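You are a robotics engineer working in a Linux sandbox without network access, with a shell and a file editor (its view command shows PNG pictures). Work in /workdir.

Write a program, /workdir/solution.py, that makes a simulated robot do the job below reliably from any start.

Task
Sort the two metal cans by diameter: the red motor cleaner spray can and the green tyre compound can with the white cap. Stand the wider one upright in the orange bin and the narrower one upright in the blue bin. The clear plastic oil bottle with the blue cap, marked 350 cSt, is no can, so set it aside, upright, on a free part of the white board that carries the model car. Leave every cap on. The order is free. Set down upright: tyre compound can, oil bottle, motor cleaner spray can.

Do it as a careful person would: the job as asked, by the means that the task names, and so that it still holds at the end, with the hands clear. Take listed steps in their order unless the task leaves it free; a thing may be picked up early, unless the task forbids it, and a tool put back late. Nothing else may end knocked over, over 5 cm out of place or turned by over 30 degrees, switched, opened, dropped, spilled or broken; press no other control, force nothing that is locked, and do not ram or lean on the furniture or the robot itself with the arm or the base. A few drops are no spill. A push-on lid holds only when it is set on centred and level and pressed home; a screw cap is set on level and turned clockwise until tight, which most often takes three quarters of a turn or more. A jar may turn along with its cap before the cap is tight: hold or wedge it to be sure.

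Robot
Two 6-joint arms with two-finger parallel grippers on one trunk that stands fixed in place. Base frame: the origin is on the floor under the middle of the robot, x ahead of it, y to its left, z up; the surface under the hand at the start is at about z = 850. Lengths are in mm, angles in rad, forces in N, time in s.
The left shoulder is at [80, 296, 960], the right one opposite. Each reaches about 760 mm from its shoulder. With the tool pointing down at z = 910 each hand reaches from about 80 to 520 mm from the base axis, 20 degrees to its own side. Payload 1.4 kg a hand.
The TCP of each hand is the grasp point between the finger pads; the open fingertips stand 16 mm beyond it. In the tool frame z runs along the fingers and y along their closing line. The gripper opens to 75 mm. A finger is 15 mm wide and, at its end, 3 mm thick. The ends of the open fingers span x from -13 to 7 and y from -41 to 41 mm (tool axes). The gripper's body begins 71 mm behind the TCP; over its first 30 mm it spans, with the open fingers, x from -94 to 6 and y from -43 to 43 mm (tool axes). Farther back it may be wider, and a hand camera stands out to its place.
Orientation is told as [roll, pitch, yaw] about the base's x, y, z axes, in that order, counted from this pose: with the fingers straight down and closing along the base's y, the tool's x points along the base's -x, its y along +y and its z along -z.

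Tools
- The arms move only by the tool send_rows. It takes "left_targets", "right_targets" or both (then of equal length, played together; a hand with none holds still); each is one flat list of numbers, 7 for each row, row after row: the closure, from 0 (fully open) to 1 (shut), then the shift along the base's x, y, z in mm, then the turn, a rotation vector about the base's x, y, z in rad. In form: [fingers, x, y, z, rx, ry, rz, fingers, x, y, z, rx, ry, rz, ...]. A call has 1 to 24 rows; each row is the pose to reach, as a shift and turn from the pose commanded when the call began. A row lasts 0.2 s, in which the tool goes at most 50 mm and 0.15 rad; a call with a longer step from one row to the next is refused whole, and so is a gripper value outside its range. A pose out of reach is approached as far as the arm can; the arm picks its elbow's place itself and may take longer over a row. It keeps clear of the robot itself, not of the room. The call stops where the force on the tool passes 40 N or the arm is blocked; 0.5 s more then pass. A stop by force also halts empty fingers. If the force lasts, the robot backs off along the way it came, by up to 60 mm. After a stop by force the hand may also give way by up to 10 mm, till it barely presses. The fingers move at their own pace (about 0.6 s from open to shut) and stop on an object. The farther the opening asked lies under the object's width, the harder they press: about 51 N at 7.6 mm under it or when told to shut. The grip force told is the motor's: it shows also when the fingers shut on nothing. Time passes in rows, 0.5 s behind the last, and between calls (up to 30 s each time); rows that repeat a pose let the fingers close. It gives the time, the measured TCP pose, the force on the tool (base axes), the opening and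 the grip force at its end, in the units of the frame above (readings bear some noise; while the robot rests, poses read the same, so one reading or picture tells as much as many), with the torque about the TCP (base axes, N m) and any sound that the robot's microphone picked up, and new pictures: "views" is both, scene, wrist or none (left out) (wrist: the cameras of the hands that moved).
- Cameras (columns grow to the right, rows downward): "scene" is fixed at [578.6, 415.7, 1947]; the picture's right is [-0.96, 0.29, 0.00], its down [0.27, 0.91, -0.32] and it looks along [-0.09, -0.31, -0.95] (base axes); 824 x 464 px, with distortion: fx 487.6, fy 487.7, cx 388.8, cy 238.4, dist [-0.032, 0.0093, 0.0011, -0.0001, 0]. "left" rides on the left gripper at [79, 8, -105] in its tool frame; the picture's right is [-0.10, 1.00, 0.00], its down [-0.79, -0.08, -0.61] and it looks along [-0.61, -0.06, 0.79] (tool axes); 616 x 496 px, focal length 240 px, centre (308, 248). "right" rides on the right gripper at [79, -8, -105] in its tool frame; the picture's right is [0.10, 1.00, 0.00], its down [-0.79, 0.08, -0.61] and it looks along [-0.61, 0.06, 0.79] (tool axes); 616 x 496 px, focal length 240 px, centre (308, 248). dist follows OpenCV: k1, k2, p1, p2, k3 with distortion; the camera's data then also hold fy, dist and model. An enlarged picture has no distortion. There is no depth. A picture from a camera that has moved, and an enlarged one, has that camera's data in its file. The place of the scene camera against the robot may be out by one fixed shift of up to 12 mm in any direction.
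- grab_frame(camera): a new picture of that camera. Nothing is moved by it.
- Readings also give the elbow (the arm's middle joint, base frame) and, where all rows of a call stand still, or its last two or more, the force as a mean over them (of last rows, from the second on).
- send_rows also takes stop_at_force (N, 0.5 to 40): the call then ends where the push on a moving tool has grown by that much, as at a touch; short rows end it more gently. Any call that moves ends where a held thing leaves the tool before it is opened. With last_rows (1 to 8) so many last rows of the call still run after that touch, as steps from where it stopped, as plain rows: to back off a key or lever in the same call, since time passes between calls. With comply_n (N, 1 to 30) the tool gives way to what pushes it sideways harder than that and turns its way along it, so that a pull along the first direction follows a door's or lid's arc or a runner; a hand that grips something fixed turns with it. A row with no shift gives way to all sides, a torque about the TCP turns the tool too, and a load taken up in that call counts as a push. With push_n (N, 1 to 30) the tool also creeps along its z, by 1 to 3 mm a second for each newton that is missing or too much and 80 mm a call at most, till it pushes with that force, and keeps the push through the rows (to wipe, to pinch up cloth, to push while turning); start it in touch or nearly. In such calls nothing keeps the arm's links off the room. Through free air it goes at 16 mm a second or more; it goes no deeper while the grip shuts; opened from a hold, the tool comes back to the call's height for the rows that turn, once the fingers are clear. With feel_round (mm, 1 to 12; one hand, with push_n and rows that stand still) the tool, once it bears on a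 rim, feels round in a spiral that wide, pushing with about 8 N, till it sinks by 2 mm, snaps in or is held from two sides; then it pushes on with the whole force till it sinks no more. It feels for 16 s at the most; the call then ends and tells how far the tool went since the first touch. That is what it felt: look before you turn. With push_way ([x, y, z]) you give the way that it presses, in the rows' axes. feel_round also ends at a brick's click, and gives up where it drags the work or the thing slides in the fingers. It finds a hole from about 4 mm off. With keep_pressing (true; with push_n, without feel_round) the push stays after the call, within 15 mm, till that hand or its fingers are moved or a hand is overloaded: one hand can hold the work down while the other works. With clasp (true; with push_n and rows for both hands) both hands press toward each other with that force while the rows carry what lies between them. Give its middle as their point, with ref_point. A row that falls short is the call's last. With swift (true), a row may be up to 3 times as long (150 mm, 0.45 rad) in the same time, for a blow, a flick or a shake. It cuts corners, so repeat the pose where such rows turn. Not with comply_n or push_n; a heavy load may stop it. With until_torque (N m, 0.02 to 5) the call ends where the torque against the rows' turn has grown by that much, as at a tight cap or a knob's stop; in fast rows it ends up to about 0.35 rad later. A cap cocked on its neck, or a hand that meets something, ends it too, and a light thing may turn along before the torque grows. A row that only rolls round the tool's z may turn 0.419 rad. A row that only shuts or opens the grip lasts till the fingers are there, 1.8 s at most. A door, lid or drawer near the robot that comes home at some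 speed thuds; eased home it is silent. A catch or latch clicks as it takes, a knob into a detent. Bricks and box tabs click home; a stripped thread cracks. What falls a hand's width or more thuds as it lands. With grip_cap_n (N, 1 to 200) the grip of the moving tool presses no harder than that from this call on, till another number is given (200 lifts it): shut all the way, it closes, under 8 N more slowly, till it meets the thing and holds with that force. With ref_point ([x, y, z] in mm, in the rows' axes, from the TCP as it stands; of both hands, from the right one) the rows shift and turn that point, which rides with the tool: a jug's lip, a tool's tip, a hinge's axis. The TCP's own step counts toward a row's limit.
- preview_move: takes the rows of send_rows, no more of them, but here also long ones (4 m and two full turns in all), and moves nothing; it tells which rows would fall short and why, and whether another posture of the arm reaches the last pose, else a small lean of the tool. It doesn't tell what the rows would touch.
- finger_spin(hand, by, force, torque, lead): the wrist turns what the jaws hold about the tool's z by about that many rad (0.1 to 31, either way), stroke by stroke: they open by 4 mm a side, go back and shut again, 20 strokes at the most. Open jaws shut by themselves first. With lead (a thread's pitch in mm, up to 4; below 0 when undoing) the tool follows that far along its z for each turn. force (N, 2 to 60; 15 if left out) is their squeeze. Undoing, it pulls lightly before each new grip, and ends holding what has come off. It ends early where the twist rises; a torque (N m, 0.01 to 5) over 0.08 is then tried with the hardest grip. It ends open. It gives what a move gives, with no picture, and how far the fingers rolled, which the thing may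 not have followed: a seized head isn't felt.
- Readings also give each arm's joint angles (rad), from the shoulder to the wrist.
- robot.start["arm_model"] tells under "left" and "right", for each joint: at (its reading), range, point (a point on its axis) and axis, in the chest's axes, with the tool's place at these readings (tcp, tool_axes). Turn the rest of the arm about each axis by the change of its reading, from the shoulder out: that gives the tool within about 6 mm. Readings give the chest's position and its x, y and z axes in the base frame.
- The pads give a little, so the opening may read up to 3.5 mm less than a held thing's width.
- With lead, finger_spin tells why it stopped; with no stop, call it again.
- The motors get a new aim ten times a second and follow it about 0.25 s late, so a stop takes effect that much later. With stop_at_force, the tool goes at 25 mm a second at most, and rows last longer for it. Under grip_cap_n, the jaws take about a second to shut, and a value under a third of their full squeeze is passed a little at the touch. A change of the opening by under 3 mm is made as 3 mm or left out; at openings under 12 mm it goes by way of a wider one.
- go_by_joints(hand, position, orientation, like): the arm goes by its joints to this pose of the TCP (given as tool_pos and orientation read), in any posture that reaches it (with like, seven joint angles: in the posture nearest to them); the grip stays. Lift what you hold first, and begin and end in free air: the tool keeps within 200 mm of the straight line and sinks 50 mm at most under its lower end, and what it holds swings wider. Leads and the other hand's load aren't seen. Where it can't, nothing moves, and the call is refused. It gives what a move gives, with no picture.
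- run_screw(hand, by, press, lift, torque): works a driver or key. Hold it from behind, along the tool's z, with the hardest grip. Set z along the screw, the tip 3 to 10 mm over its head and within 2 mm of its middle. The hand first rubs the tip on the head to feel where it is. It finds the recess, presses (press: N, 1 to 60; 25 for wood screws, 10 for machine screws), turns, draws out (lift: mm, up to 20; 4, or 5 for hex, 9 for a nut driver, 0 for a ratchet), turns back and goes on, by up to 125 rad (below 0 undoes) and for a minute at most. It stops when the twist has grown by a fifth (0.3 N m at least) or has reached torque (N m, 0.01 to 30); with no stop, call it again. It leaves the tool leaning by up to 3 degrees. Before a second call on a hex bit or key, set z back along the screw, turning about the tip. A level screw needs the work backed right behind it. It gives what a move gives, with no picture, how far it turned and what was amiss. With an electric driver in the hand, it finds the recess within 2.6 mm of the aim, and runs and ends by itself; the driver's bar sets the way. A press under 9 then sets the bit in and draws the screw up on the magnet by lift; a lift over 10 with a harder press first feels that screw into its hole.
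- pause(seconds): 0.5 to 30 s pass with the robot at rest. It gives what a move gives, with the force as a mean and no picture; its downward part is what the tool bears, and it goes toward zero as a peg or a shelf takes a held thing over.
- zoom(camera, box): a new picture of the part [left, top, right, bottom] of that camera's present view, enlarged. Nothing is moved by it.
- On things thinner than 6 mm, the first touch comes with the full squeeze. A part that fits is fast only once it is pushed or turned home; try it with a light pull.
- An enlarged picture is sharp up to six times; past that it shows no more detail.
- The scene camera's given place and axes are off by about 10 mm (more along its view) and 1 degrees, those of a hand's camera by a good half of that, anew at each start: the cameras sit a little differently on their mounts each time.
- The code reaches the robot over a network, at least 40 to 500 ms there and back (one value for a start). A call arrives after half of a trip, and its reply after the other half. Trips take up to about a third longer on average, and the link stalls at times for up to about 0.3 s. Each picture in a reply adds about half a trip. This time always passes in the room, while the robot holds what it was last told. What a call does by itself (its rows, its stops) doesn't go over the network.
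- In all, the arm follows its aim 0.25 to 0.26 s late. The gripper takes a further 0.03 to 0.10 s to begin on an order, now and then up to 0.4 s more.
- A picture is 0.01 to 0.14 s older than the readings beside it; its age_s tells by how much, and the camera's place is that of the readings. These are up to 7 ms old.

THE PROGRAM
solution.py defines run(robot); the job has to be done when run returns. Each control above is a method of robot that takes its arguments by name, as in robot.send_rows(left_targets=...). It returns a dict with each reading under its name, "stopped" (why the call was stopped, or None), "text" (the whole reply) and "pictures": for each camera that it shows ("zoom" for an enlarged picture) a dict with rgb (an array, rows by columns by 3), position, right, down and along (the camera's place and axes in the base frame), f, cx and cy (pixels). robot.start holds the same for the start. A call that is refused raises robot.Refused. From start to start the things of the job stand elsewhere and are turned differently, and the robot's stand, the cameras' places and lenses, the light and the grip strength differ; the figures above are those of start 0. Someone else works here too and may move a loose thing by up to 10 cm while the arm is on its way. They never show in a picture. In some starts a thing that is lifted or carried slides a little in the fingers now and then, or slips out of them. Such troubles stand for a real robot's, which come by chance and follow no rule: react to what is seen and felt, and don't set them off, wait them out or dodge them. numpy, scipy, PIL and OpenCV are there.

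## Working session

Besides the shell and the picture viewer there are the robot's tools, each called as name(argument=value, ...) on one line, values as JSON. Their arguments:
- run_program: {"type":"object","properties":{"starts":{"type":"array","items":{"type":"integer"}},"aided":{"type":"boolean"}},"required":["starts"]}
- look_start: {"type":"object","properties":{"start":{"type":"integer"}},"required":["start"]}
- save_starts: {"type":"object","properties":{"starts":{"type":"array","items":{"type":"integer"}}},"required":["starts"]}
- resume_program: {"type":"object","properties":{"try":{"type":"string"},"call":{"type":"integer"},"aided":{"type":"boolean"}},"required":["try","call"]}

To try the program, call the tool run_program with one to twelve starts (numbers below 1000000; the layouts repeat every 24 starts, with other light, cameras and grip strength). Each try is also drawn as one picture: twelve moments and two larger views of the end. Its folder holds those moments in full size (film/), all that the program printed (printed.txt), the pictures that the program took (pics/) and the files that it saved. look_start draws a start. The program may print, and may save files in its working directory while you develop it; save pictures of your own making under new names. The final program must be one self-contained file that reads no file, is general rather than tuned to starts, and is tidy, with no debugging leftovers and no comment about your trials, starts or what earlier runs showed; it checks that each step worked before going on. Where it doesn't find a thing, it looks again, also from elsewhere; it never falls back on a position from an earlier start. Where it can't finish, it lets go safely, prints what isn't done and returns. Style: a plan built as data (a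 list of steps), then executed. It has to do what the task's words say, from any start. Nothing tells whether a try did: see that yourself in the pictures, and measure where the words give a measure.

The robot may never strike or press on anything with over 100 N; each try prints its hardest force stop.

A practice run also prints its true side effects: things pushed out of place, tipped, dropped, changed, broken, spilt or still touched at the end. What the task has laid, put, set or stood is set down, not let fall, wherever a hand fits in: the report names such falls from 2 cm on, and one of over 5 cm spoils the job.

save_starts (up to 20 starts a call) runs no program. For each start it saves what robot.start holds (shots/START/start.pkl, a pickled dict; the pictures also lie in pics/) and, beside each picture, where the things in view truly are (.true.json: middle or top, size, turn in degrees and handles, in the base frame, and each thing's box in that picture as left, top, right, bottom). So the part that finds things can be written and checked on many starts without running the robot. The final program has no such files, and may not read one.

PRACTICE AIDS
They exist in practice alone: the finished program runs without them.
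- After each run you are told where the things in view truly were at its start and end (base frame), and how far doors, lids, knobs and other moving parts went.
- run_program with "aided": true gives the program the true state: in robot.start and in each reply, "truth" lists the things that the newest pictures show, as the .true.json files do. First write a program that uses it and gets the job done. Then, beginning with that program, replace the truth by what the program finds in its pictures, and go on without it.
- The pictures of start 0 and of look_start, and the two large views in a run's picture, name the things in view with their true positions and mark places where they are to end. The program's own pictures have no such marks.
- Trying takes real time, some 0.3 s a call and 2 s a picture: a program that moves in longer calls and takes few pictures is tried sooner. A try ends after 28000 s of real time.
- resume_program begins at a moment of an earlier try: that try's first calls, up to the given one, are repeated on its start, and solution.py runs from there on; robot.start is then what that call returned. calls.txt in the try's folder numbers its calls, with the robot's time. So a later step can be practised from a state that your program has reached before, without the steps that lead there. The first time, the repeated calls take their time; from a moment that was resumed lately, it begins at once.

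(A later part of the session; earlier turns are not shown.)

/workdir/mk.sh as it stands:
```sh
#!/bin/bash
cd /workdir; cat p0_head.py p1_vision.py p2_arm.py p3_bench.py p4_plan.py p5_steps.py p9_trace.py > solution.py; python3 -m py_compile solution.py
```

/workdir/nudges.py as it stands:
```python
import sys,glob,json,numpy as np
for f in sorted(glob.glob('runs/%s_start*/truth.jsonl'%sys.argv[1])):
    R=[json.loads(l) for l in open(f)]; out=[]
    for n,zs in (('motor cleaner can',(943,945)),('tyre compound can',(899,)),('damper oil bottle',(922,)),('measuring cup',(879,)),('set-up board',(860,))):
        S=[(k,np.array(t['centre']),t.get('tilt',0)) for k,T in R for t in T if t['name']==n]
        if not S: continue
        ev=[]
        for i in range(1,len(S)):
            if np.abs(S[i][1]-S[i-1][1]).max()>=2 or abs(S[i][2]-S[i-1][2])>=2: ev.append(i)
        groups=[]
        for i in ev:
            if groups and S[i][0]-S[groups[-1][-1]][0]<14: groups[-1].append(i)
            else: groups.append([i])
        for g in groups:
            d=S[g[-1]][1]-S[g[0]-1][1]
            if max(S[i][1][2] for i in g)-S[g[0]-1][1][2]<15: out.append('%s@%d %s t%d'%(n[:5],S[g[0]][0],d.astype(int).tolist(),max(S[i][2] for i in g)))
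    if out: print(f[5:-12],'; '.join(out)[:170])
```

run_program(starts=[120,132,121,124,126,127,128,133], aided=true)

```text
start 120: the program ran to its end; ended at 584 s after 335 calls; force stops 0; side effects: none; picture: runs/035_start120/film.png
truly, at the start (base frame, mm): tyre compound can middle [527.0, -30.0, 897.0], turned -90.0 degrees; parts bin middle [376.0, -71.0, 875.0], turned 170.0 degrees; damper oil bottle middle [482.0, 118.0, 905.0], turned -22.0 degrees; set-up board middle [808.0, 150.0, 860.0], turned -90.0 degrees; motor cleaner can middle [436.0, 276.0, 939.0], turned 75.0 degrees; parts bin middle [412.0, 442.0, 875.0], turned 19.0 degrees; measuring cup middle [380.0, 170.0, 879.0], turned -90.0 degrees; oil bottle cap middle [482.0, 118.0, 955.0], turned -22.0 degrees; dusting brush middle [638.0, -344.0, 858.0], turned -20.0 degrees; spur gear middle [660.0, -204.0, 859.0], turned -90.0 degrees; tools drawer middle [481.0, -450.0, 652.0], slid to 0.0 (shut 0.0, open 380.0); parts tray middle [660.0, -180.0, 863.0], turned -90.0 degrees; spur gear middle [660.0, -154.0, 859.0], turned -90.0 degrees; dauber cap middle [526.0, -30.0, 907.0], turned -90.0 degrees; rear axle middle [649.0, 142.0, 904.0], turned to 0.0 degrees (shut 0.0, open 360.0); sponge middle [750.0, -450.0, 869.0]
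truly, at the end (base frame, mm): tyre compound can middle [381.0, -76.0, 899.0], turned -82.0 degrees; parts bin middle [378.0, -74.0, 875.0], turned 170.0 degrees; damper oil bottle middle [657.0, 250.0, 922.0], turned 39.0 degrees; set-up board middle [808.0, 150.0, 860.0], turned -90.0 degrees; motor cleaner can middle [419.0, 443.0, 943.0], turned 97.0 degrees; parts bin middle [416.0, 443.0, 875.0], turned 19.0 degrees
truly, parts that move: tools drawer slides from 0 (shut) to 380 (open) mm: 0 at the start, 0 to 0 on the way, 0 at the end; rear axle turns from 0 (shut) to 360 (open) degrees: 0 at the start, 0 to 0 on the way, 0 at the end; tyres drawer slides from 0 (shut) to 380 (open) mm: 0 at the start, 0 to 0 on the way, 0 at the end; spray button slides from 0 (shut) to 3 (open) mm: -0 at the start, -0 to -0 on the way, -0 at the end; wheel hub turns from 0 (shut) to 360 (open) degrees: 0 at the start, 0 to 0 on the way, 0 at the end; pinion gear turns from 0 (shut) to 360 (open) degrees: -0 at the start, -0 to -0 on the way, -0 at the end
Setback: test drop.
Done: the tyre compound can (52 mm across) stands in its place, the blue bin.
Done: the motor cleaner spray can (67 mm across) stands in its place, the orange bin.
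Done: the oil bottle (37 mm across) stands in its place, the white board.

start 132: the program ran to its end; ended at 416 s after 327 calls; force stops 0; side effects: none; picture: runs/035_start132/film.png
truly, at the start (base frame, mm): tyre compound can middle [527.0, 20.0, 897.0], turned -90.0 degrees; parts bin middle [390.0, -107.0, 875.0], turned -140.0 degrees; damper oil bottle middle [391.0, 156.0, 905.0], turned -113.0 degrees; set-up board middle [808.0, 200.0, 860.0], turned -90.0 degrees; motor cleaner can middle [519.0, 275.0, 941.0], turned 98.0 degrees; parts bin middle [400.0, 450.0, 875.0], turned 167.0 degrees; measuring cup middle [380.0, 220.0, 879.0], turned -90.0 degrees; oil bottle cap middle [391.0, 156.0, 955.0], turned -113.0 degrees; dusting brush middle [638.0, -294.0, 858.0], turned -20.0 degrees; spray button middle [514.0, 275.0, 1038.0], slid to -0.0 (shut 0.0, open 3.0); tools drawer middle [481.0, -400.0, 652.0], slid to 0.0 (shut 0.0, open 380.0); spur gear middle [660.0, -154.0, 859.0], turned -90.0 degrees; parts tray middle [660.0, -130.0, 863.0], turned -90.0 degrees; spur gear middle [660.0, -104.0, 859.0], turned -90.0 degrees; dauber cap middle [526.0, 20.0, 907.0], turned -90.0 degrees; rear axle middle [649.0, 192.0, 904.0], turned to 0.0 degrees (shut 0.0, open 360.0)
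truly, at the end (base frame, mm): tyre compound can middle [401.0, -102.0, 899.0], turned -68.0 degrees; parts bin middle [396.0, -103.0, 875.0], turned -139.0 degrees; damper oil bottle middle [656.0, 309.0, 922.0], turned 23.0 degrees; set-up board middle [808.0, 200.0, 860.0], turned -90.0 degrees; motor cleaner can middle [415.0, 457.0, 943.0], turned 156.0 degrees; parts bin middle [413.0, 456.0, 875.0], turned 167.0 degrees; spray button middle [415.0, 457.0, 1041.0], slid to -0.0 (shut 0.0, open 3.0)
truly, parts that move: spray button slides from 0 (shut) to 3 (open) mm: -0 at the start, -0 to -0 on the way, -0 at the end; tools drawer slides from 0 (shut) to 380 (open) mm: 0 at the start, 0 to 0 on the way, 0 at the end; rear axle turns from 0 (shut) to 360 (open) degrees: 0 at the start, 0 to 0 on the way, 0 at the end; tyres drawer slides from 0 (shut) to 380 (open) mm: 0 at the start, 0 to 0 on the way, 0 at the end; wheel hub turns from 0 (shut) to 360 (open) degrees: 0 at the start, 0 to 0 on the way, 0 at the end; pinion gear turns from 0 (shut) to 360 (open) degrees: -0 at the start, -0 to -0 on the way, -0 at the end
Setback: the motor cleaner spray can slipped out of the hand.
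Setback: test drop.
Done: the tyre compound can (54 mm across) stands in its place, the blue bin.
Done: the motor cleaner spray can (66 mm across) stands in its place, the orange bin.
Done: the oil bottle (38 mm across) stands in its place, the white board.

start 121: the program ran to its end; ended at 599 s after 470 calls; force stops 1, the hardest at 40 N; side effects: none; picture: runs/035_start121/film.png
truly, at the start (base frame, mm): tyre compound can middle [527.0, -30.0, 897.0], turned -90.0 degrees; parts bin middle [376.0, -67.0, 875.0], turned 18.0 degrees; damper oil bottle middle [516.0, 64.0, 905.0], turned -11.0 degrees; set-up board middle [808.0, 150.0, 860.0], turned -90.0 degrees; motor cleaner can middle [499.0, 293.0, 939.0], turned 123.0 degrees; parts bin middle [441.0, 436.0, 875.0], turned 74.0 degrees; measuring cup middle [380.0, 170.0, 879.0], turned -90.0 degrees; spray button middle [499.0, 293.0, 1037.0], slid to -0.0 (shut 0.0, open 3.0); dusting brush middle [638.0, -344.0, 858.0], turned -20.0 degrees; spur gear middle [660.0, -204.0, 859.0], turned -90.0 degrees; parts tray middle [660.0, -180.0, 863.0], turned -90.0 degrees; tools drawer middle [481.0, -450.0, 652.0], slid to 0.0 (shut 0.0, open 380.0); dauber cap middle [526.0, -30.0, 907.0], turned -90.0 degrees; spur gear middle [660.0, -154.0, 859.0], turned -90.0 degrees; oil bottle cap middle [516.0, 64.0, 955.0], turned -11.0 degrees; rear axle middle [649.0, 142.0, 904.0], turned to 0.0 degrees (shut 0.0, open 360.0)
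truly, at the end (base frame, mm): tyre compound can middle [384.0, -59.0, 899.0], turned -130.0 degrees; parts bin middle [380.0, -64.0, 875.0], turned 18.0 degrees; damper oil bottle middle [659.0, 250.0, 922.0], turned -51.0 degrees; set-up board middle [808.0, 150.0, 860.0], turned -90.0 degrees; motor cleaner can middle [448.0, 434.0, 943.0], turned 145.0 degrees; parts bin middle [446.0, 437.0, 875.0], turned 74.0 degrees; spray button middle [448.0, 434.0, 1041.0], slid to -0.0 (shut 0.0, open 3.0)
truly, parts that move: spray button slides from 0 (shut) to 3 (open) mm: -0 at the start, -0 to -0 on the way, -0 at the end; tools drawer slides from 0 (shut) to 380 (open) mm: 0 at the start, 0 to 0 on the way, 0 at the end; rear axle turns from 0 (shut) to 360 (open) degrees: 0 at the start, 0 to 0 on the way, 0 at the end; wheel hub turns from 0 (shut) to 360 (open) degrees: 0 at the start, 0 to 0 on the way, 0 at the end; pinion gear turns from 0 (shut) to 360 (open) degrees: -0 at the start, -0 to -0 on the way, -0 at the end
Setback: stopped in row 2 (left hand): the force on the tool passed its limit at 40 N (the readings are from after the stop); the commanded pose is now the measured one.
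Setback: the tyre compound can slipped out of the hand.
Done: the tyre compound can (52 mm across) stands in its place, the blue bin.
Done: the motor cleaner spray can (67 mm across) stands in its place, the orange bin.
Done: the oil bottle (38 mm across) stands in its place, the white board.

start 124: the program ran to its end; ended at 486 s after 354 calls; force stops 0; side effects: none; picture: runs/035_start124/film.png
truly, at the start (base frame, mm): tyre compound can middle [527.0, 20.0, 897.0], turned -90.0 degrees; parts bin middle [378.0, -91.0, 875.0], turned -142.0 degrees; damper oil bottle middle [376.0, 143.0, 905.0], turned -95.0 degrees; set-up board middle [808.0, 200.0, 860.0], turned -90.0 degrees; motor cleaner can middle [484.0, 251.0, 939.0], turned -6.0 degrees; parts bin middle [447.0, 466.0, 875.0], turned -80.0 degrees; measuring cup middle [380.0, 220.0, 879.0], turned -90.0 degrees; oil bottle cap middle [376.0, 143.0, 955.0], turned -95.0 degrees; spray button middle [484.0, 251.0, 1037.0], slid to -0.0 (shut 0.0, open 3.0); dusting brush middle [638.0, -294.0, 858.0], turned -20.0 degrees; spur gear middle [660.0, -154.0, 859.0], turned -90.0 degrees; parts tray middle [660.0, -130.0, 863.0], turned -90.0 degrees; spur gear middle [660.0, -104.0, 859.0], turned -90.0 degrees; dauber cap middle [526.0, 20.0, 907.0], turned -90.0 degrees; rear axle middle [649.0, 192.0, 904.0], turned to 0.0 degrees (shut 0.0, open 360.0); sponge middle [750.0, -400.0, 869.0]
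truly, at the end (base frame, mm): tyre compound can middle [387.0, -85.0, 899.0], turned -138.0 degrees; parts bin middle [384.0, -87.0, 875.0], turned -142.0 degrees; damper oil bottle middle [652.0, 300.0, 922.0], turned 104.0 degrees; set-up board middle [808.0, 200.0, 860.0], turned -90.0 degrees; motor cleaner can middle [457.0, 469.0, 943.0], turned 26.0 degrees; parts bin middle [451.0, 467.0, 875.0], turned -80.0 degrees; spray button middle [457.0, 469.0, 1041.0], slid to -0.0 (shut 0.0, open 3.0)
truly, parts that move: spray button slides from 0 (shut) to 3 (open) mm: -0 at the start, -0 to -0 on the way, -0 at the end; rear axle turns from 0 (shut) to 360 (open) degrees: 0 at the start, 0 to 0 on the way, 0 at the end; tyres drawer slides from 0 (shut) to 380 (open) mm: 0 at the start, 0 to 0 on the way, 0 at the end; wheel hub turns from 0 (shut) to 360 (open) degrees: 0 at the start, 0 to 0 on the way, 0 at the end; pinion gear turns from 0 (shut) to 360 (open) degrees: -0 at the start, -0 to -0 on the way, -0 at the end
Setback: test drop.
Done: the tyre compound can (52 mm across) stands in its place, the blue bin.
Done: the motor cleaner spray can (67 mm across) stands in its place, the orange bin.
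Done: the oil bottle (38 mm across) stands in its place, the white board.

start 126: the program ran to its end; ended at 306 s after 220 calls; force stops 0; side effects: none; picture: runs/035_start126/film.png
truly, at the start (base frame, mm): tyre compound can middle [527.0, -280.0, 897.0], turned -90.0 degrees; parts bin middle [439.0, -390.0, 875.0], turned 83.0 degrees; damper oil bottle middle [455.0, -100.0, 905.0], turned -41.0 degrees; set-up board middle [808.0, -100.0, 860.0], turned -90.0 degrees; motor cleaner can middle [487.0, 151.0, 939.0], turned 8.0 degrees; parts bin middle [350.0, 173.0, 875.0], turned 174.0 degrees; dauber cap middle [526.0, -280.0, 907.0], turned -90.0 degrees; spray button middle [487.0, 151.0, 1037.0], slid to -0.0 (shut 0.0, open 3.0); measuring cup middle [380.0, -80.0, 879.0], turned -90.0 degrees; battery pack middle [650.0, 320.0, 862.0], turned -83.0 degrees; oil bottle cap middle [455.0, -100.0, 955.0], turned -41.0 degrees; lap timer reset key middle [658.0, 477.0, 866.0], slid to -0.0 (shut 0.0, open 1.0); battery pack middle [718.0, 275.0, 862.0], turned -86.0 degrees; lap timer start key middle [658.0, 503.0, 866.0], slid to -0.0 (shut 0.0, open 1.0); pocket lap timer middle [670.0, 490.0, 859.0], turned -90.0 degrees; cleaning swab middle [715.0, 152.0, 855.0], turned -22.0 degrees
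truly, at the end (base frame, mm): tyre compound can middle [441.0, -392.0, 899.0], turned -175.0 degrees; parts bin middle [439.0, -390.0, 875.0], turned 83.0 degrees; damper oil bottle middle [644.0, -195.0, 922.0], turned -12.0 degrees; set-up board middle [808.0, -100.0, 860.0], turned -90.0 degrees; motor cleaner can middle [363.0, 168.0, 943.0], turned -34.0 degrees; parts bin middle [360.0, 168.0, 875.0], turned 173.0 degrees; dauber cap middle [441.0, -392.0, 909.0], turned -175.0 degrees; spray button middle [363.0, 168.0, 1041.0], slid to -0.0 (shut 0.0, open 3.0)
truly, parts that move: spray button slides from 0 (shut) to 3 (open) mm: -0 at the start, -0 to -0 on the way, -0 at the end; lap timer reset key slides from 0 (shut) to 1 (open) mm: -0 at the start, -0 to -0 on the way, -0 at the end; lap timer start key slides from 0 (shut) to 1 (open) mm: -0 at the start, -0 to -0 on the way, -0 at the end; wheel hub turns from 0 (shut) to 360 (open) degrees: 0 at the start, 0 to 0 on the way, 0 at the end; rear axle turns from 0 (shut) to 360 (open) degrees: 0 at the start, 0 to 0 on the way, 0 at the end; pinion gear turns from 0 (shut) to 360 (open) degrees: -0 at the start, -0 to -0 on the way, -0 at the end
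Setback: test drop.
Done: the tyre compound can (54 mm across) stands in its place, the blue bin.
Done: the motor cleaner spray can (66 mm across) stands in its place, the orange bin.
Done: the oil bottle (37 mm across) stands in its place, the white board.

start 127: the program ran to its end; ended at 511 s after 305 calls; force stops 0; side effects: none; picture: runs/035_start127/film.png
truly, at the start (base frame, mm): tyre compound can middle [527.0, -30.0, 897.0], turned -90.0 degrees; parts bin middle [403.0, 45.0, 875.0], turned 6.0 degrees; damper oil bottle middle [533.0, 66.0, 905.0], turned -8.0 degrees; set-up board middle [808.0, 150.0, 860.0], turned -90.0 degrees; motor cleaner can middle [519.0, 275.0, 941.0], turned -1.0 degrees; parts bin middle [481.0, 386.0, 877.0], turned -102.0 degrees; measuring cup middle [380.0, 170.0, 879.0], turned -90.0 degrees; dusting brush middle [638.0, -344.0, 858.0], turned -20.0 degrees; spray button middle [515.0, 275.0, 1038.0], slid to -0.0 (shut 0.0, open 3.0); spur gear middle [660.0, -204.0, 859.0], turned -90.0 degrees; parts tray middle [660.0, -180.0, 863.0], turned -90.0 degrees; tools drawer middle [481.0, -450.0, 652.0], slid to 0.0 (shut 0.0, open 380.0); dauber cap middle [526.0, -30.0, 907.0], turned -90.0 degrees; spur gear middle [660.0, -154.0, 859.0], turned -90.0 degrees; oil bottle cap middle [531.0, 66.0, 956.0], turned -8.0 degrees; rear axle middle [649.0, 142.0, 904.0], turned to 0.0 degrees (shut 0.0, open 360.0)
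truly, at the end (base frame, mm): tyre compound can middle [408.0, 49.0, 899.0], turned -112.0 degrees; parts bin middle [406.0, 47.0, 875.0], turned 6.0 degrees; damper oil bottle middle [652.0, 251.0, 922.0], turned 28.0 degrees; set-up board middle [808.0, 150.0, 860.0], turned -90.0 degrees; motor cleaner can middle [490.0, 387.0, 945.0], turned 86.0 degrees; parts bin middle [481.0, 386.0, 877.0], turned -102.0 degrees; spray button middle [488.0, 387.0, 1043.0], slid to -0.0 (shut 0.0, open 3.0)
truly, parts that move: spray button slides from 0 (shut) to 3 (open) mm: -0 at the start, -0 to -0 on the way, -0 at the end; tools drawer slides from 0 (shut) to 380 (open) mm: 0 at the start, 0 to 0 on the way, 0 at the end; rear axle turns from 0 (shut) to 360 (open) degrees: 0 at the start, 0 to 0 on the way, 0 at the end; wheel hub turns from 0 (shut) to 360 (open) degrees: 0 at the start, 0 to 0 on the way, 0 at the end; pinion gear turns from 0 (shut) to 360 (open) degrees: -0 at the start, -0 to -0 on the way, -0 at the end
Setback: the left hand fell 55 mm short.
Done: the tyre compound can (54 mm across) stands in its place, the blue bin.
Done: the motor cleaner spray can (67 mm across) stands in its place, the orange bin.
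Done: the oil bottle (39 mm across) stands in its place, the white board.

start 128: the program ran to its end; ended at 294 s after 242 calls; force stops 0; side effects: none; picture: runs/035_start128/film.png
truly, at the start (base frame, mm): tyre compound can middle [527.0, -280.0, 897.0], turned -90.0 degrees; parts bin middle [356.0, -215.0, 875.0], turned 94.0 degrees; damper oil bottle middle [507.0, -150.0, 905.0], turned 90.0 degrees; set-up board middle [808.0, -100.0, 860.0], turned -90.0 degrees; motor cleaner can middle [500.0, 15.0, 939.0], turned 165.0 degrees; parts bin middle [418.0, 167.0, 875.0], turned 76.0 degrees; battery pack middle [650.0, 320.0, 862.0], turned -83.0 degrees; lap timer reset key middle [658.0, 477.0, 866.0], slid to -0.0 (shut 0.0, open 1.0); battery pack middle [718.0, 275.0, 862.0], turned -86.0 degrees; tools drawer middle [481.0, -700.0, 652.0], slid to 0.0 (shut 0.0, open 380.0); lap timer start key middle [658.0, 503.0, 866.0], slid to -0.0 (shut 0.0, open 1.0); pocket lap timer middle [670.0, 490.0, 859.0], turned -90.0 degrees; spray button middle [500.0, 15.0, 1037.0], slid to -0.0 (shut 0.0, open 3.0); cleaning swab middle [715.0, 152.0, 855.0], turned -22.0 degrees; dusting brush middle [638.0, -594.0, 858.0], turned -20.0 degrees; measuring cup middle [380.0, -80.0, 879.0], turned -90.0 degrees
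truly, at the end (base frame, mm): tyre compound can middle [357.0, -211.0, 899.0], turned -38.0 degrees; parts bin middle [356.0, -215.0, 875.0], turned 94.0 degrees; damper oil bottle middle [653.0, -196.0, 922.0], turned 55.0 degrees; set-up board middle [808.0, -100.0, 860.0], turned -90.0 degrees; motor cleaner can middle [422.0, 167.0, 943.0], turned -178.0 degrees; parts bin middle [423.0, 165.0, 875.0], turned 76.0 degrees; dauber cap middle [357.0, -211.0, 909.0], turned -38.0 degrees
truly, parts that move: lap timer reset key slides from 0 (shut) to 1 (open) mm: -0 at the start, -0 to -0 on the way, -0 at the end; tools drawer slides from 0 (shut) to 380 (open) mm: 0 at the start, 0 to 0 on the way, 0 at the end; lap timer start key slides from 0 (shut) to 1 (open) mm: -0 at the start, -0 to -0 on the way, -0 at the end; spray button slides from 0 (shut) to 3 (open) mm: -0 at the start, -0 to -0 on the way, -0 at the end; wheel hub turns from 0 (shut) to 360 (open) degrees: 0 at the start, 0 to 0 on the way, 0 at the end; rear axle turns from 0 (shut) to 360 (open) degrees: 0 at the start, 0 to 0 on the way, 0 at the end; pinion gear turns from 0 (shut) to 360 (open) degrees: -0 at the start, -0 to -0 on the way, -0 at the end
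Setback: test drop.
Done: the tyre compound can (52 mm across) stands in its place, the blue bin.
Done: the motor cleaner spray can (67 mm across) stands in its place, the orange bin.
Done: the oil bottle (39 mm across) stands in its place, the white board.

start 133: the program ran to its end; ended at 292 s after 219 calls; force stops 0; side effects: none; picture: runs/035_start133/film.png
truly, at the start (base frame, mm): tyre compound can middle [527.0, -80.0, 897.0], turned -90.0 degrees; parts bin middle [405.0, -169.0, 875.0], turned -163.0 degrees; damper oil bottle middle [458.0, 21.0, 905.0], turned 113.0 degrees; set-up board middle [808.0, 100.0, 860.0], turned -90.0 degrees; motor cleaner can middle [509.0, 158.0, 939.0], turned 13.0 degrees; parts bin middle [444.0, 315.0, 875.0], turned 109.0 degrees; measuring cup middle [380.0, 120.0, 879.0], turned -90.0 degrees; spray button middle [509.0, 158.0, 1037.0], slid to -0.0 (shut 0.0, open 3.0); dauber cap middle [526.0, -80.0, 907.0], turned -90.0 degrees; oil bottle cap middle [458.0, 21.0, 955.0], turned 113.0 degrees; tools drawer middle [481.0, -500.0, 652.0], slid to 0.0 (shut 0.0, open 380.0); dusting brush middle [638.0, -394.0, 858.0], turned -20.0 degrees; spur gear middle [660.0, -254.0, 859.0], turned -90.0 degrees; parts tray middle [660.0, -230.0, 863.0], turned -90.0 degrees; spur gear middle [660.0, -204.0, 859.0], turned -90.0 degrees; rear axle middle [649.0, 92.0, 904.0], turned to 0.0 degrees (shut 0.0, open 360.0)
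truly, at the end (base frame, mm): tyre compound can middle [414.0, -165.0, 899.0], turned -92.0 degrees; parts bin middle [410.0, -167.0, 875.0], turned -162.0 degrees; damper oil bottle middle [652.0, 201.0, 922.0], turned -175.0 degrees; set-up board middle [808.0, 100.0, 860.0], turned -90.0 degrees; motor cleaner can middle [455.0, 320.0, 943.0], turned 51.0 degrees; parts bin middle [445.0, 315.0, 875.0], turned 109.0 degrees; spray button middle [455.0, 320.0, 1041.0], slid to -0.0 (shut 0.0, open 3.0)
truly, parts that move: spray button slides from 0 (shut) to 3 (open) mm: -0 at the start, -0 to -0 on the way, -0 at the end; tools drawer slides from 0 (shut) to 380 (open) mm: 0 at the start, 0 to 0 on the way, 0 at the end; rear axle turns from 0 (shut) to 360 (open) degrees: 0 at the start, 0 to 0 on the way, 0 at the end; wheel hub turns from 0 (shut) to 360 (open) degrees: 0 at the start, 0 to 0 on the way, 0 at the end; pinion gear turns from 0 (shut) to 360 (open) degrees: -0 at the start, -0 to -0 on the way, -0 at the end
Setback: test drop.
Done: the tyre compound can (52 mm across) stands in its place, the blue bin.
Done: the motor cleaner spray can (66 mm across) stands in its place, the orange bin.
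Done: the oil bottle (37 mm across) stands in its place, the white board.
```

```bash
cd /workdir && for s in 121 127; do f=runs/035_start$s/trace.txt; n=$(grep -n "SETBACK" $f | head -1 | cut -d: -f1); sed -n "$((n-12)),$((n+1))p" $f | cut -c1-150; echo; done; python3 nudges.py 035; grep -c -E "NOT CLEAR|UNWIND" runs/035*/trace.txt; grep -E "^(SETBACK|move|step carry)" runs/035_start121/trace.txt | cut -c1-150
```

```text
truth ('damper oi', [518.0, 63.0, 987.0], -9.0, 2)
send l 142.4 [520.1  57.8 983.3] F [-0.1, 0.9, -3.2] gap 34.8 50.2 
load 22 oil bottle slid [ 2.6 -1.2 -5.4] [ 0.7 -0.2  0. ] score 0.78
hold 39.73
step carry oil bottle
truth ('damper oi', [521.0, 76.0, 922.0], -9.0, 27)
send l 147.5 [546.1  60.3 951.3] F [-3.8, 1.1, -0.3] gap 34.8 50.1 
short 0 19.04 -1.38 [ 4.78 -2.41 18.27]
truth ('damper oi', [521.0, 76.0, 905.0], -9.0, 29)
send l 148.7 [550.   59.5 941.2] F [-6.8, 2.9, -2.9] gap 34.8 50.1 
short 1 12.32 -7.45 [ 8.63 -3.24  8.17]
send l 149.8 [533.8  65.4 907.3] F [-19.3, 7.1, -10.5] gap 34.8 50.1 stopped in row 2 (left hand): the force on the tool passed its limit at 40 N (the
SETBACK stopped in row 2 (left hand): the force on the tool passed its limit at 40 N (the readings are from after the stop); the commanded pose is now
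step put_back

load 6 motor clea slid [ 0.2 -0.3  0.8] [ 0.2  0.1 -0. ] score 0.89
hold 47.58
step carry motor cleaner spray can
truth ('motor cle', [556.0, 259.0, 1021.0], -1.0, 13)
send l 100.3 [ 554.2  252.7 1034.7] F [6.8, -1.4, -2.3] gap 65.3 54.4 
short 0 53.36 -5.85 [-27.99  26.27  37.07]
truth ('motor cle', [547.0, 260.0, 995.0], -1.0, 16)
send l 101.6 [ 555.9  251.6 1031.9] F [5.1, -0.2, -1.3] gap 65.3 53.9 
short 1 50.0 -3.67 [-26.3   25.17  34.27]
truth ('motor cle', [548.0, 259.0, 1003.0], -1.0, 16)
send l 103.0 [ 555.1  250.7 1038.6] F [-3.6, 0.1, -3.2] gap 65.3 54.0 
short 2 54.81 -0.56 [-27.17  24.28  40.95]
SETBACK the left hand fell 55 mm short
step put_back

035_start120 measu@154 [-9, -7, 0] t0; measu@188 [-14, 8, 0] t7
035_start127 measu@70 [2, -4, 0] t0
035_start132 motor@102 [-17, 4, -2] t4
runs/035_start120/trace.txt:0
runs/035_start121/trace.txt:0
runs/035_start124/trace.txt:0
runs/035_start126/trace.txt:0
runs/035_start127/trace.txt:0
runs/035_start128/trace.txt:0
runs/035_start132/trace.txt:0
runs/035_start133/trace.txt:0
move left pitch 0.71 grasp [495.8 291.5 972.1] swing 0.01 target [438.1 433.8 852.9] cost 0.4 orange bin 880.0
step carry motor cleaner spray can
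move left pitch 0.7 grasp [512.9  61.3 894.1] swing 0.08 target [640.6 250.5 867.6] cost 10.9 white board 880.0
step carry oil bottle
SETBACK stopped in row 2 (left hand): the force on the tool passed its limit at 40 N (the readings are from after the stop); the commanded pose is now
move right pitch 0.54 grasp [524.8 -32.8 886.1] swing 0.19 target [373.7 -70.7 852.6] cost 6.2 blue bin 880.0
SETBACK the tyre compound can slipped out of the hand
move right pitch 0.7 grasp [510.3 -36.3 886.2] swing 0.64 target [373.7 -70.6 852.6] cost 7.0 blue bin 880.0
step carry tyre compound can
move left pitch 0.85 grasp [587.4  46.3 887.6] swing 0.52 target [468.4 143.5 868.5] cost 389.2 None 855.0
step carry oil bottle
move left pitch 0.23 grasp [489.4 210.5 873.5] swing -0.79 target [507.2 130.6 868.5] cost 347.6 None 855.0
step carry oil bottle
move left pitch 0.72 grasp [456.2 176.9 873.7] swing -0.1 target [455.   65.2 850. ] cost 131.3 None 855.0
step carry oil bottle
move left pitch 0.7 grasp [459.4  76.4 894.1] swing 0.1 target [640.5 250.5 867.7] cost 8.5 white board 880.0
step carry oil bottle
```

```bash
cd /workdir && ./mk.sh && f=runs/035_start127/trace.txt; n=$(grep -n "measuring" $f | sed -n 2p | cut -d: -f1); echo $n; python3 - <<'E'
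import json
for l in open('/workdir/runs/035_start127/truth.jsonl'):
    k,T=json.loads(l)
    if 55<k<85: print(k,[(t['name'][:5],t['centre']) for t in T if t['name'] in('measuring cup','motor cleaner can')])
E
sed -n '60,75p' runs/035_start127/calls.txt; grep -E "^(step|route|move|send)" $f | sed -n '28,62p' | cut -c1-130
```

```text
56 [('motor', [519.0, 275.0, 941.0]), ('measu', [380.0, 170.0, 879.0])]
57 [('motor', [519.0, 275.0, 941.0]), ('measu', [380.0, 170.0, 879.0])]
58 [('motor', [519.0, 274.0, 941.0]), ('measu', [380.0, 170.0, 879.0])]
59 [('motor', [519.0, 274.0, 941.0]), ('measu', [380.0, 170.0, 879.0])]
60 [('motor', [515.0, 275.0, 948.0]), ('measu', [380.0, 170.0, 879.0])]
61 [('motor', [523.0, 275.0, 958.0]), ('measu', [380.0, 170.0, 879.0])]
62 [('motor', [527.0, 275.0, 1033.0]), ('measu', [380.0, 170.0, 879.0])]
63 [('motor', [527.0, 275.0, 1034.0]), ('measu', [380.0, 170.0, 879.0])]
64 [('motor', [556.0, 259.0, 1021.0])]
65 [('motor', [547.0, 260.0, 995.0]), ('measu', [380.0, 170.0, 879.0])]
66 [('motor', [548.0, 259.0, 1003.0]), ('measu', [380.0, 170.0, 879.0])]
67 [('motor', [548.0, 259.0, 1003.0]), ('measu', [380.0, 170.0, 879.0])]
68 [('motor', [548.0, 259.0, 1003.0]), ('measu', [380.0, 170.0, 879.0])]
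69 [('motor', [548.0, 259.0, 1003.0]), ('measu', [380.0, 170.0, 879.0])]
70 [('motor', [427.0, 236.0, 883.0]), ('measu', [382.0, 166.0, 879.0])]
71 [('motor', [427.0, 236.0, 883.0]), ('measu', [382.0, 166.0, 879.0])]
72 [('motor', [427.0, 236.0, 883.0]), ('measu', [382.0, 166.0, 879.0])]
73 [('motor', [427.0, 236.0, 883.0])]
74 [('motor', [427.0, 236.0, 883.0])]
75 [('motor', [427.0, 236.0, 883.0])]
76 [('motor', [427.0, 236.0, 883.0])]
77 [('motor', [427.0, 236.0, 883.0])]
78 [('motor', [427.0, 236.0, 883.0])]
79 [('motor', [427.0, 236.0, 883.0])]
80 [('motor', [427.0, 236.0, 883.0])]
81 [('motor', [427.0, 236.0, 883.0])]
82 [('motor', [427.0, 236.0, 883.0])]
83 [('motor', [427.0, 236.0, 883.0])]
84 [('motor', [427.0, 236.0, 883.0])]
60 91.3 s send_rows
61 92.8 s send_rows
62 94.8 s send_rows
63 95.3 s grab_frame
64 100.3 s send_rows
65 101.6 s send_rows
66 103.0 s send_rows
67 103.4 s grab_frame
68 107.7 s send_rows
69 108.2 s grab_frame
70 112.5 s send_rows
71 114.2 s send_rows
72 116.8 s send_rows
73 120.3 s send_rows
74 120.8 s grab_frame
75 121.9 s zoom
send l 100.3 [ 554.2  252.7 1034.7] F [6.8, -1.4, -2.3] gap 65.3 54.4 
send l 101.6 [ 555.9  251.6 1031.9] F [5.1, -0.2, -1.3] gap 65.3 53.9 
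send l 103.0 [ 555.1  250.7 1038.6] F [-3.6, 0.1, -3.2] gap 65.3 54.0 
step put_back
send l 107.7 [ 555.2  250.5 1038.7] F [-3.3, 0.4, -5.2] gap 65.3 54.4 
send l 112.5 [ 558.   251.7 1048.2] F [-3.0, 0.5, -1.1] gap 75.1 0.1 
step withdraw
send l 114.2 [ 548.1  249.7 1076.3] F [-3.4, 1.0, -0.6] gap 75.1 0.0 
send l 116.8 [ 435.   246.9 1122.2] F [4.5, -1.1, 2.1] gap 75.1 0.1 
step retire
route [ 170.  540. 1130.] 
send l 120.3 [ 163.6  538.4 1130. ] F [0.7, -1.2, -0.7] gap 75.1 0.1 
step survey
step approach oil bottle
move left pitch 0.7 grasp [530.8  64.8 894.1] swing -0.32 target [643.  251.  867.6] cost 19.2 white board 880.0
route [471. 124. 993.] 
send l 154.5 [469.9 129.4 994.7] F [-7.6, 2.4, -3.1] gap 62.9 0.0 
step grasp oil bottle
send l 157.9 [492.5 102.9 960.3] F [-2.7, 2.0, 0.6] gap 62.9 0.1 
send l 160.5 [507.9  87.5 932.2] F [-7.7, 3.7, -1.2] gap 62.9 0.1 
send l 162.9 [519.2  77.  913.9] F [-6.1, 3.3, 0.5] gap 62.9 0.1 
send l 165.3 [530.3  64.8 894.1] F [-4.9, 3.3, -0.6] gap 62.9 0.2 
send l 168.1 [531.7  63.6 894.1] F [-2.7, 1.7, 0.2] gap 35.7 53.5 
step lift oil bottle
send l 170.6 [532.1  63.5 909.8] F [-4.6, 2.8, -2.2] gap 35.7 53.6 
send l 172.6 [533.1  63.1 977.4] F [-8.5, 4.1, -5.5] gap 35.7 54.1 
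step carry oil bottle
route [598. 258. 982.] 
send l 177.8 [596.3 254.5 992.1] F [-7.8, 0.6, -4.3] gap 35.7 54.5 
send l 179.1 [599.  259.5 985.7] F [-0.4, 1.1, 0.8] gap 35.7 53.5 
send l 184.6 [641.  252.4 932.3] F [-11.4, 1.1, -3.1] gap 35.7 53.7 
send l 188.2 [645.  252.4 935.9] F [-8.5, 1.0, -2.9] gap 35.7 53.0 
step set_down oil bottle
send l 194.1 [645.6 249.7 918.1] F [8.1, -1.5, 4.2] gap 35.4 53.8 
send l 198.4 [646.  249.6 918.1] F [7.8, 0.8, 3.4] gap 35.4 53.9 
```

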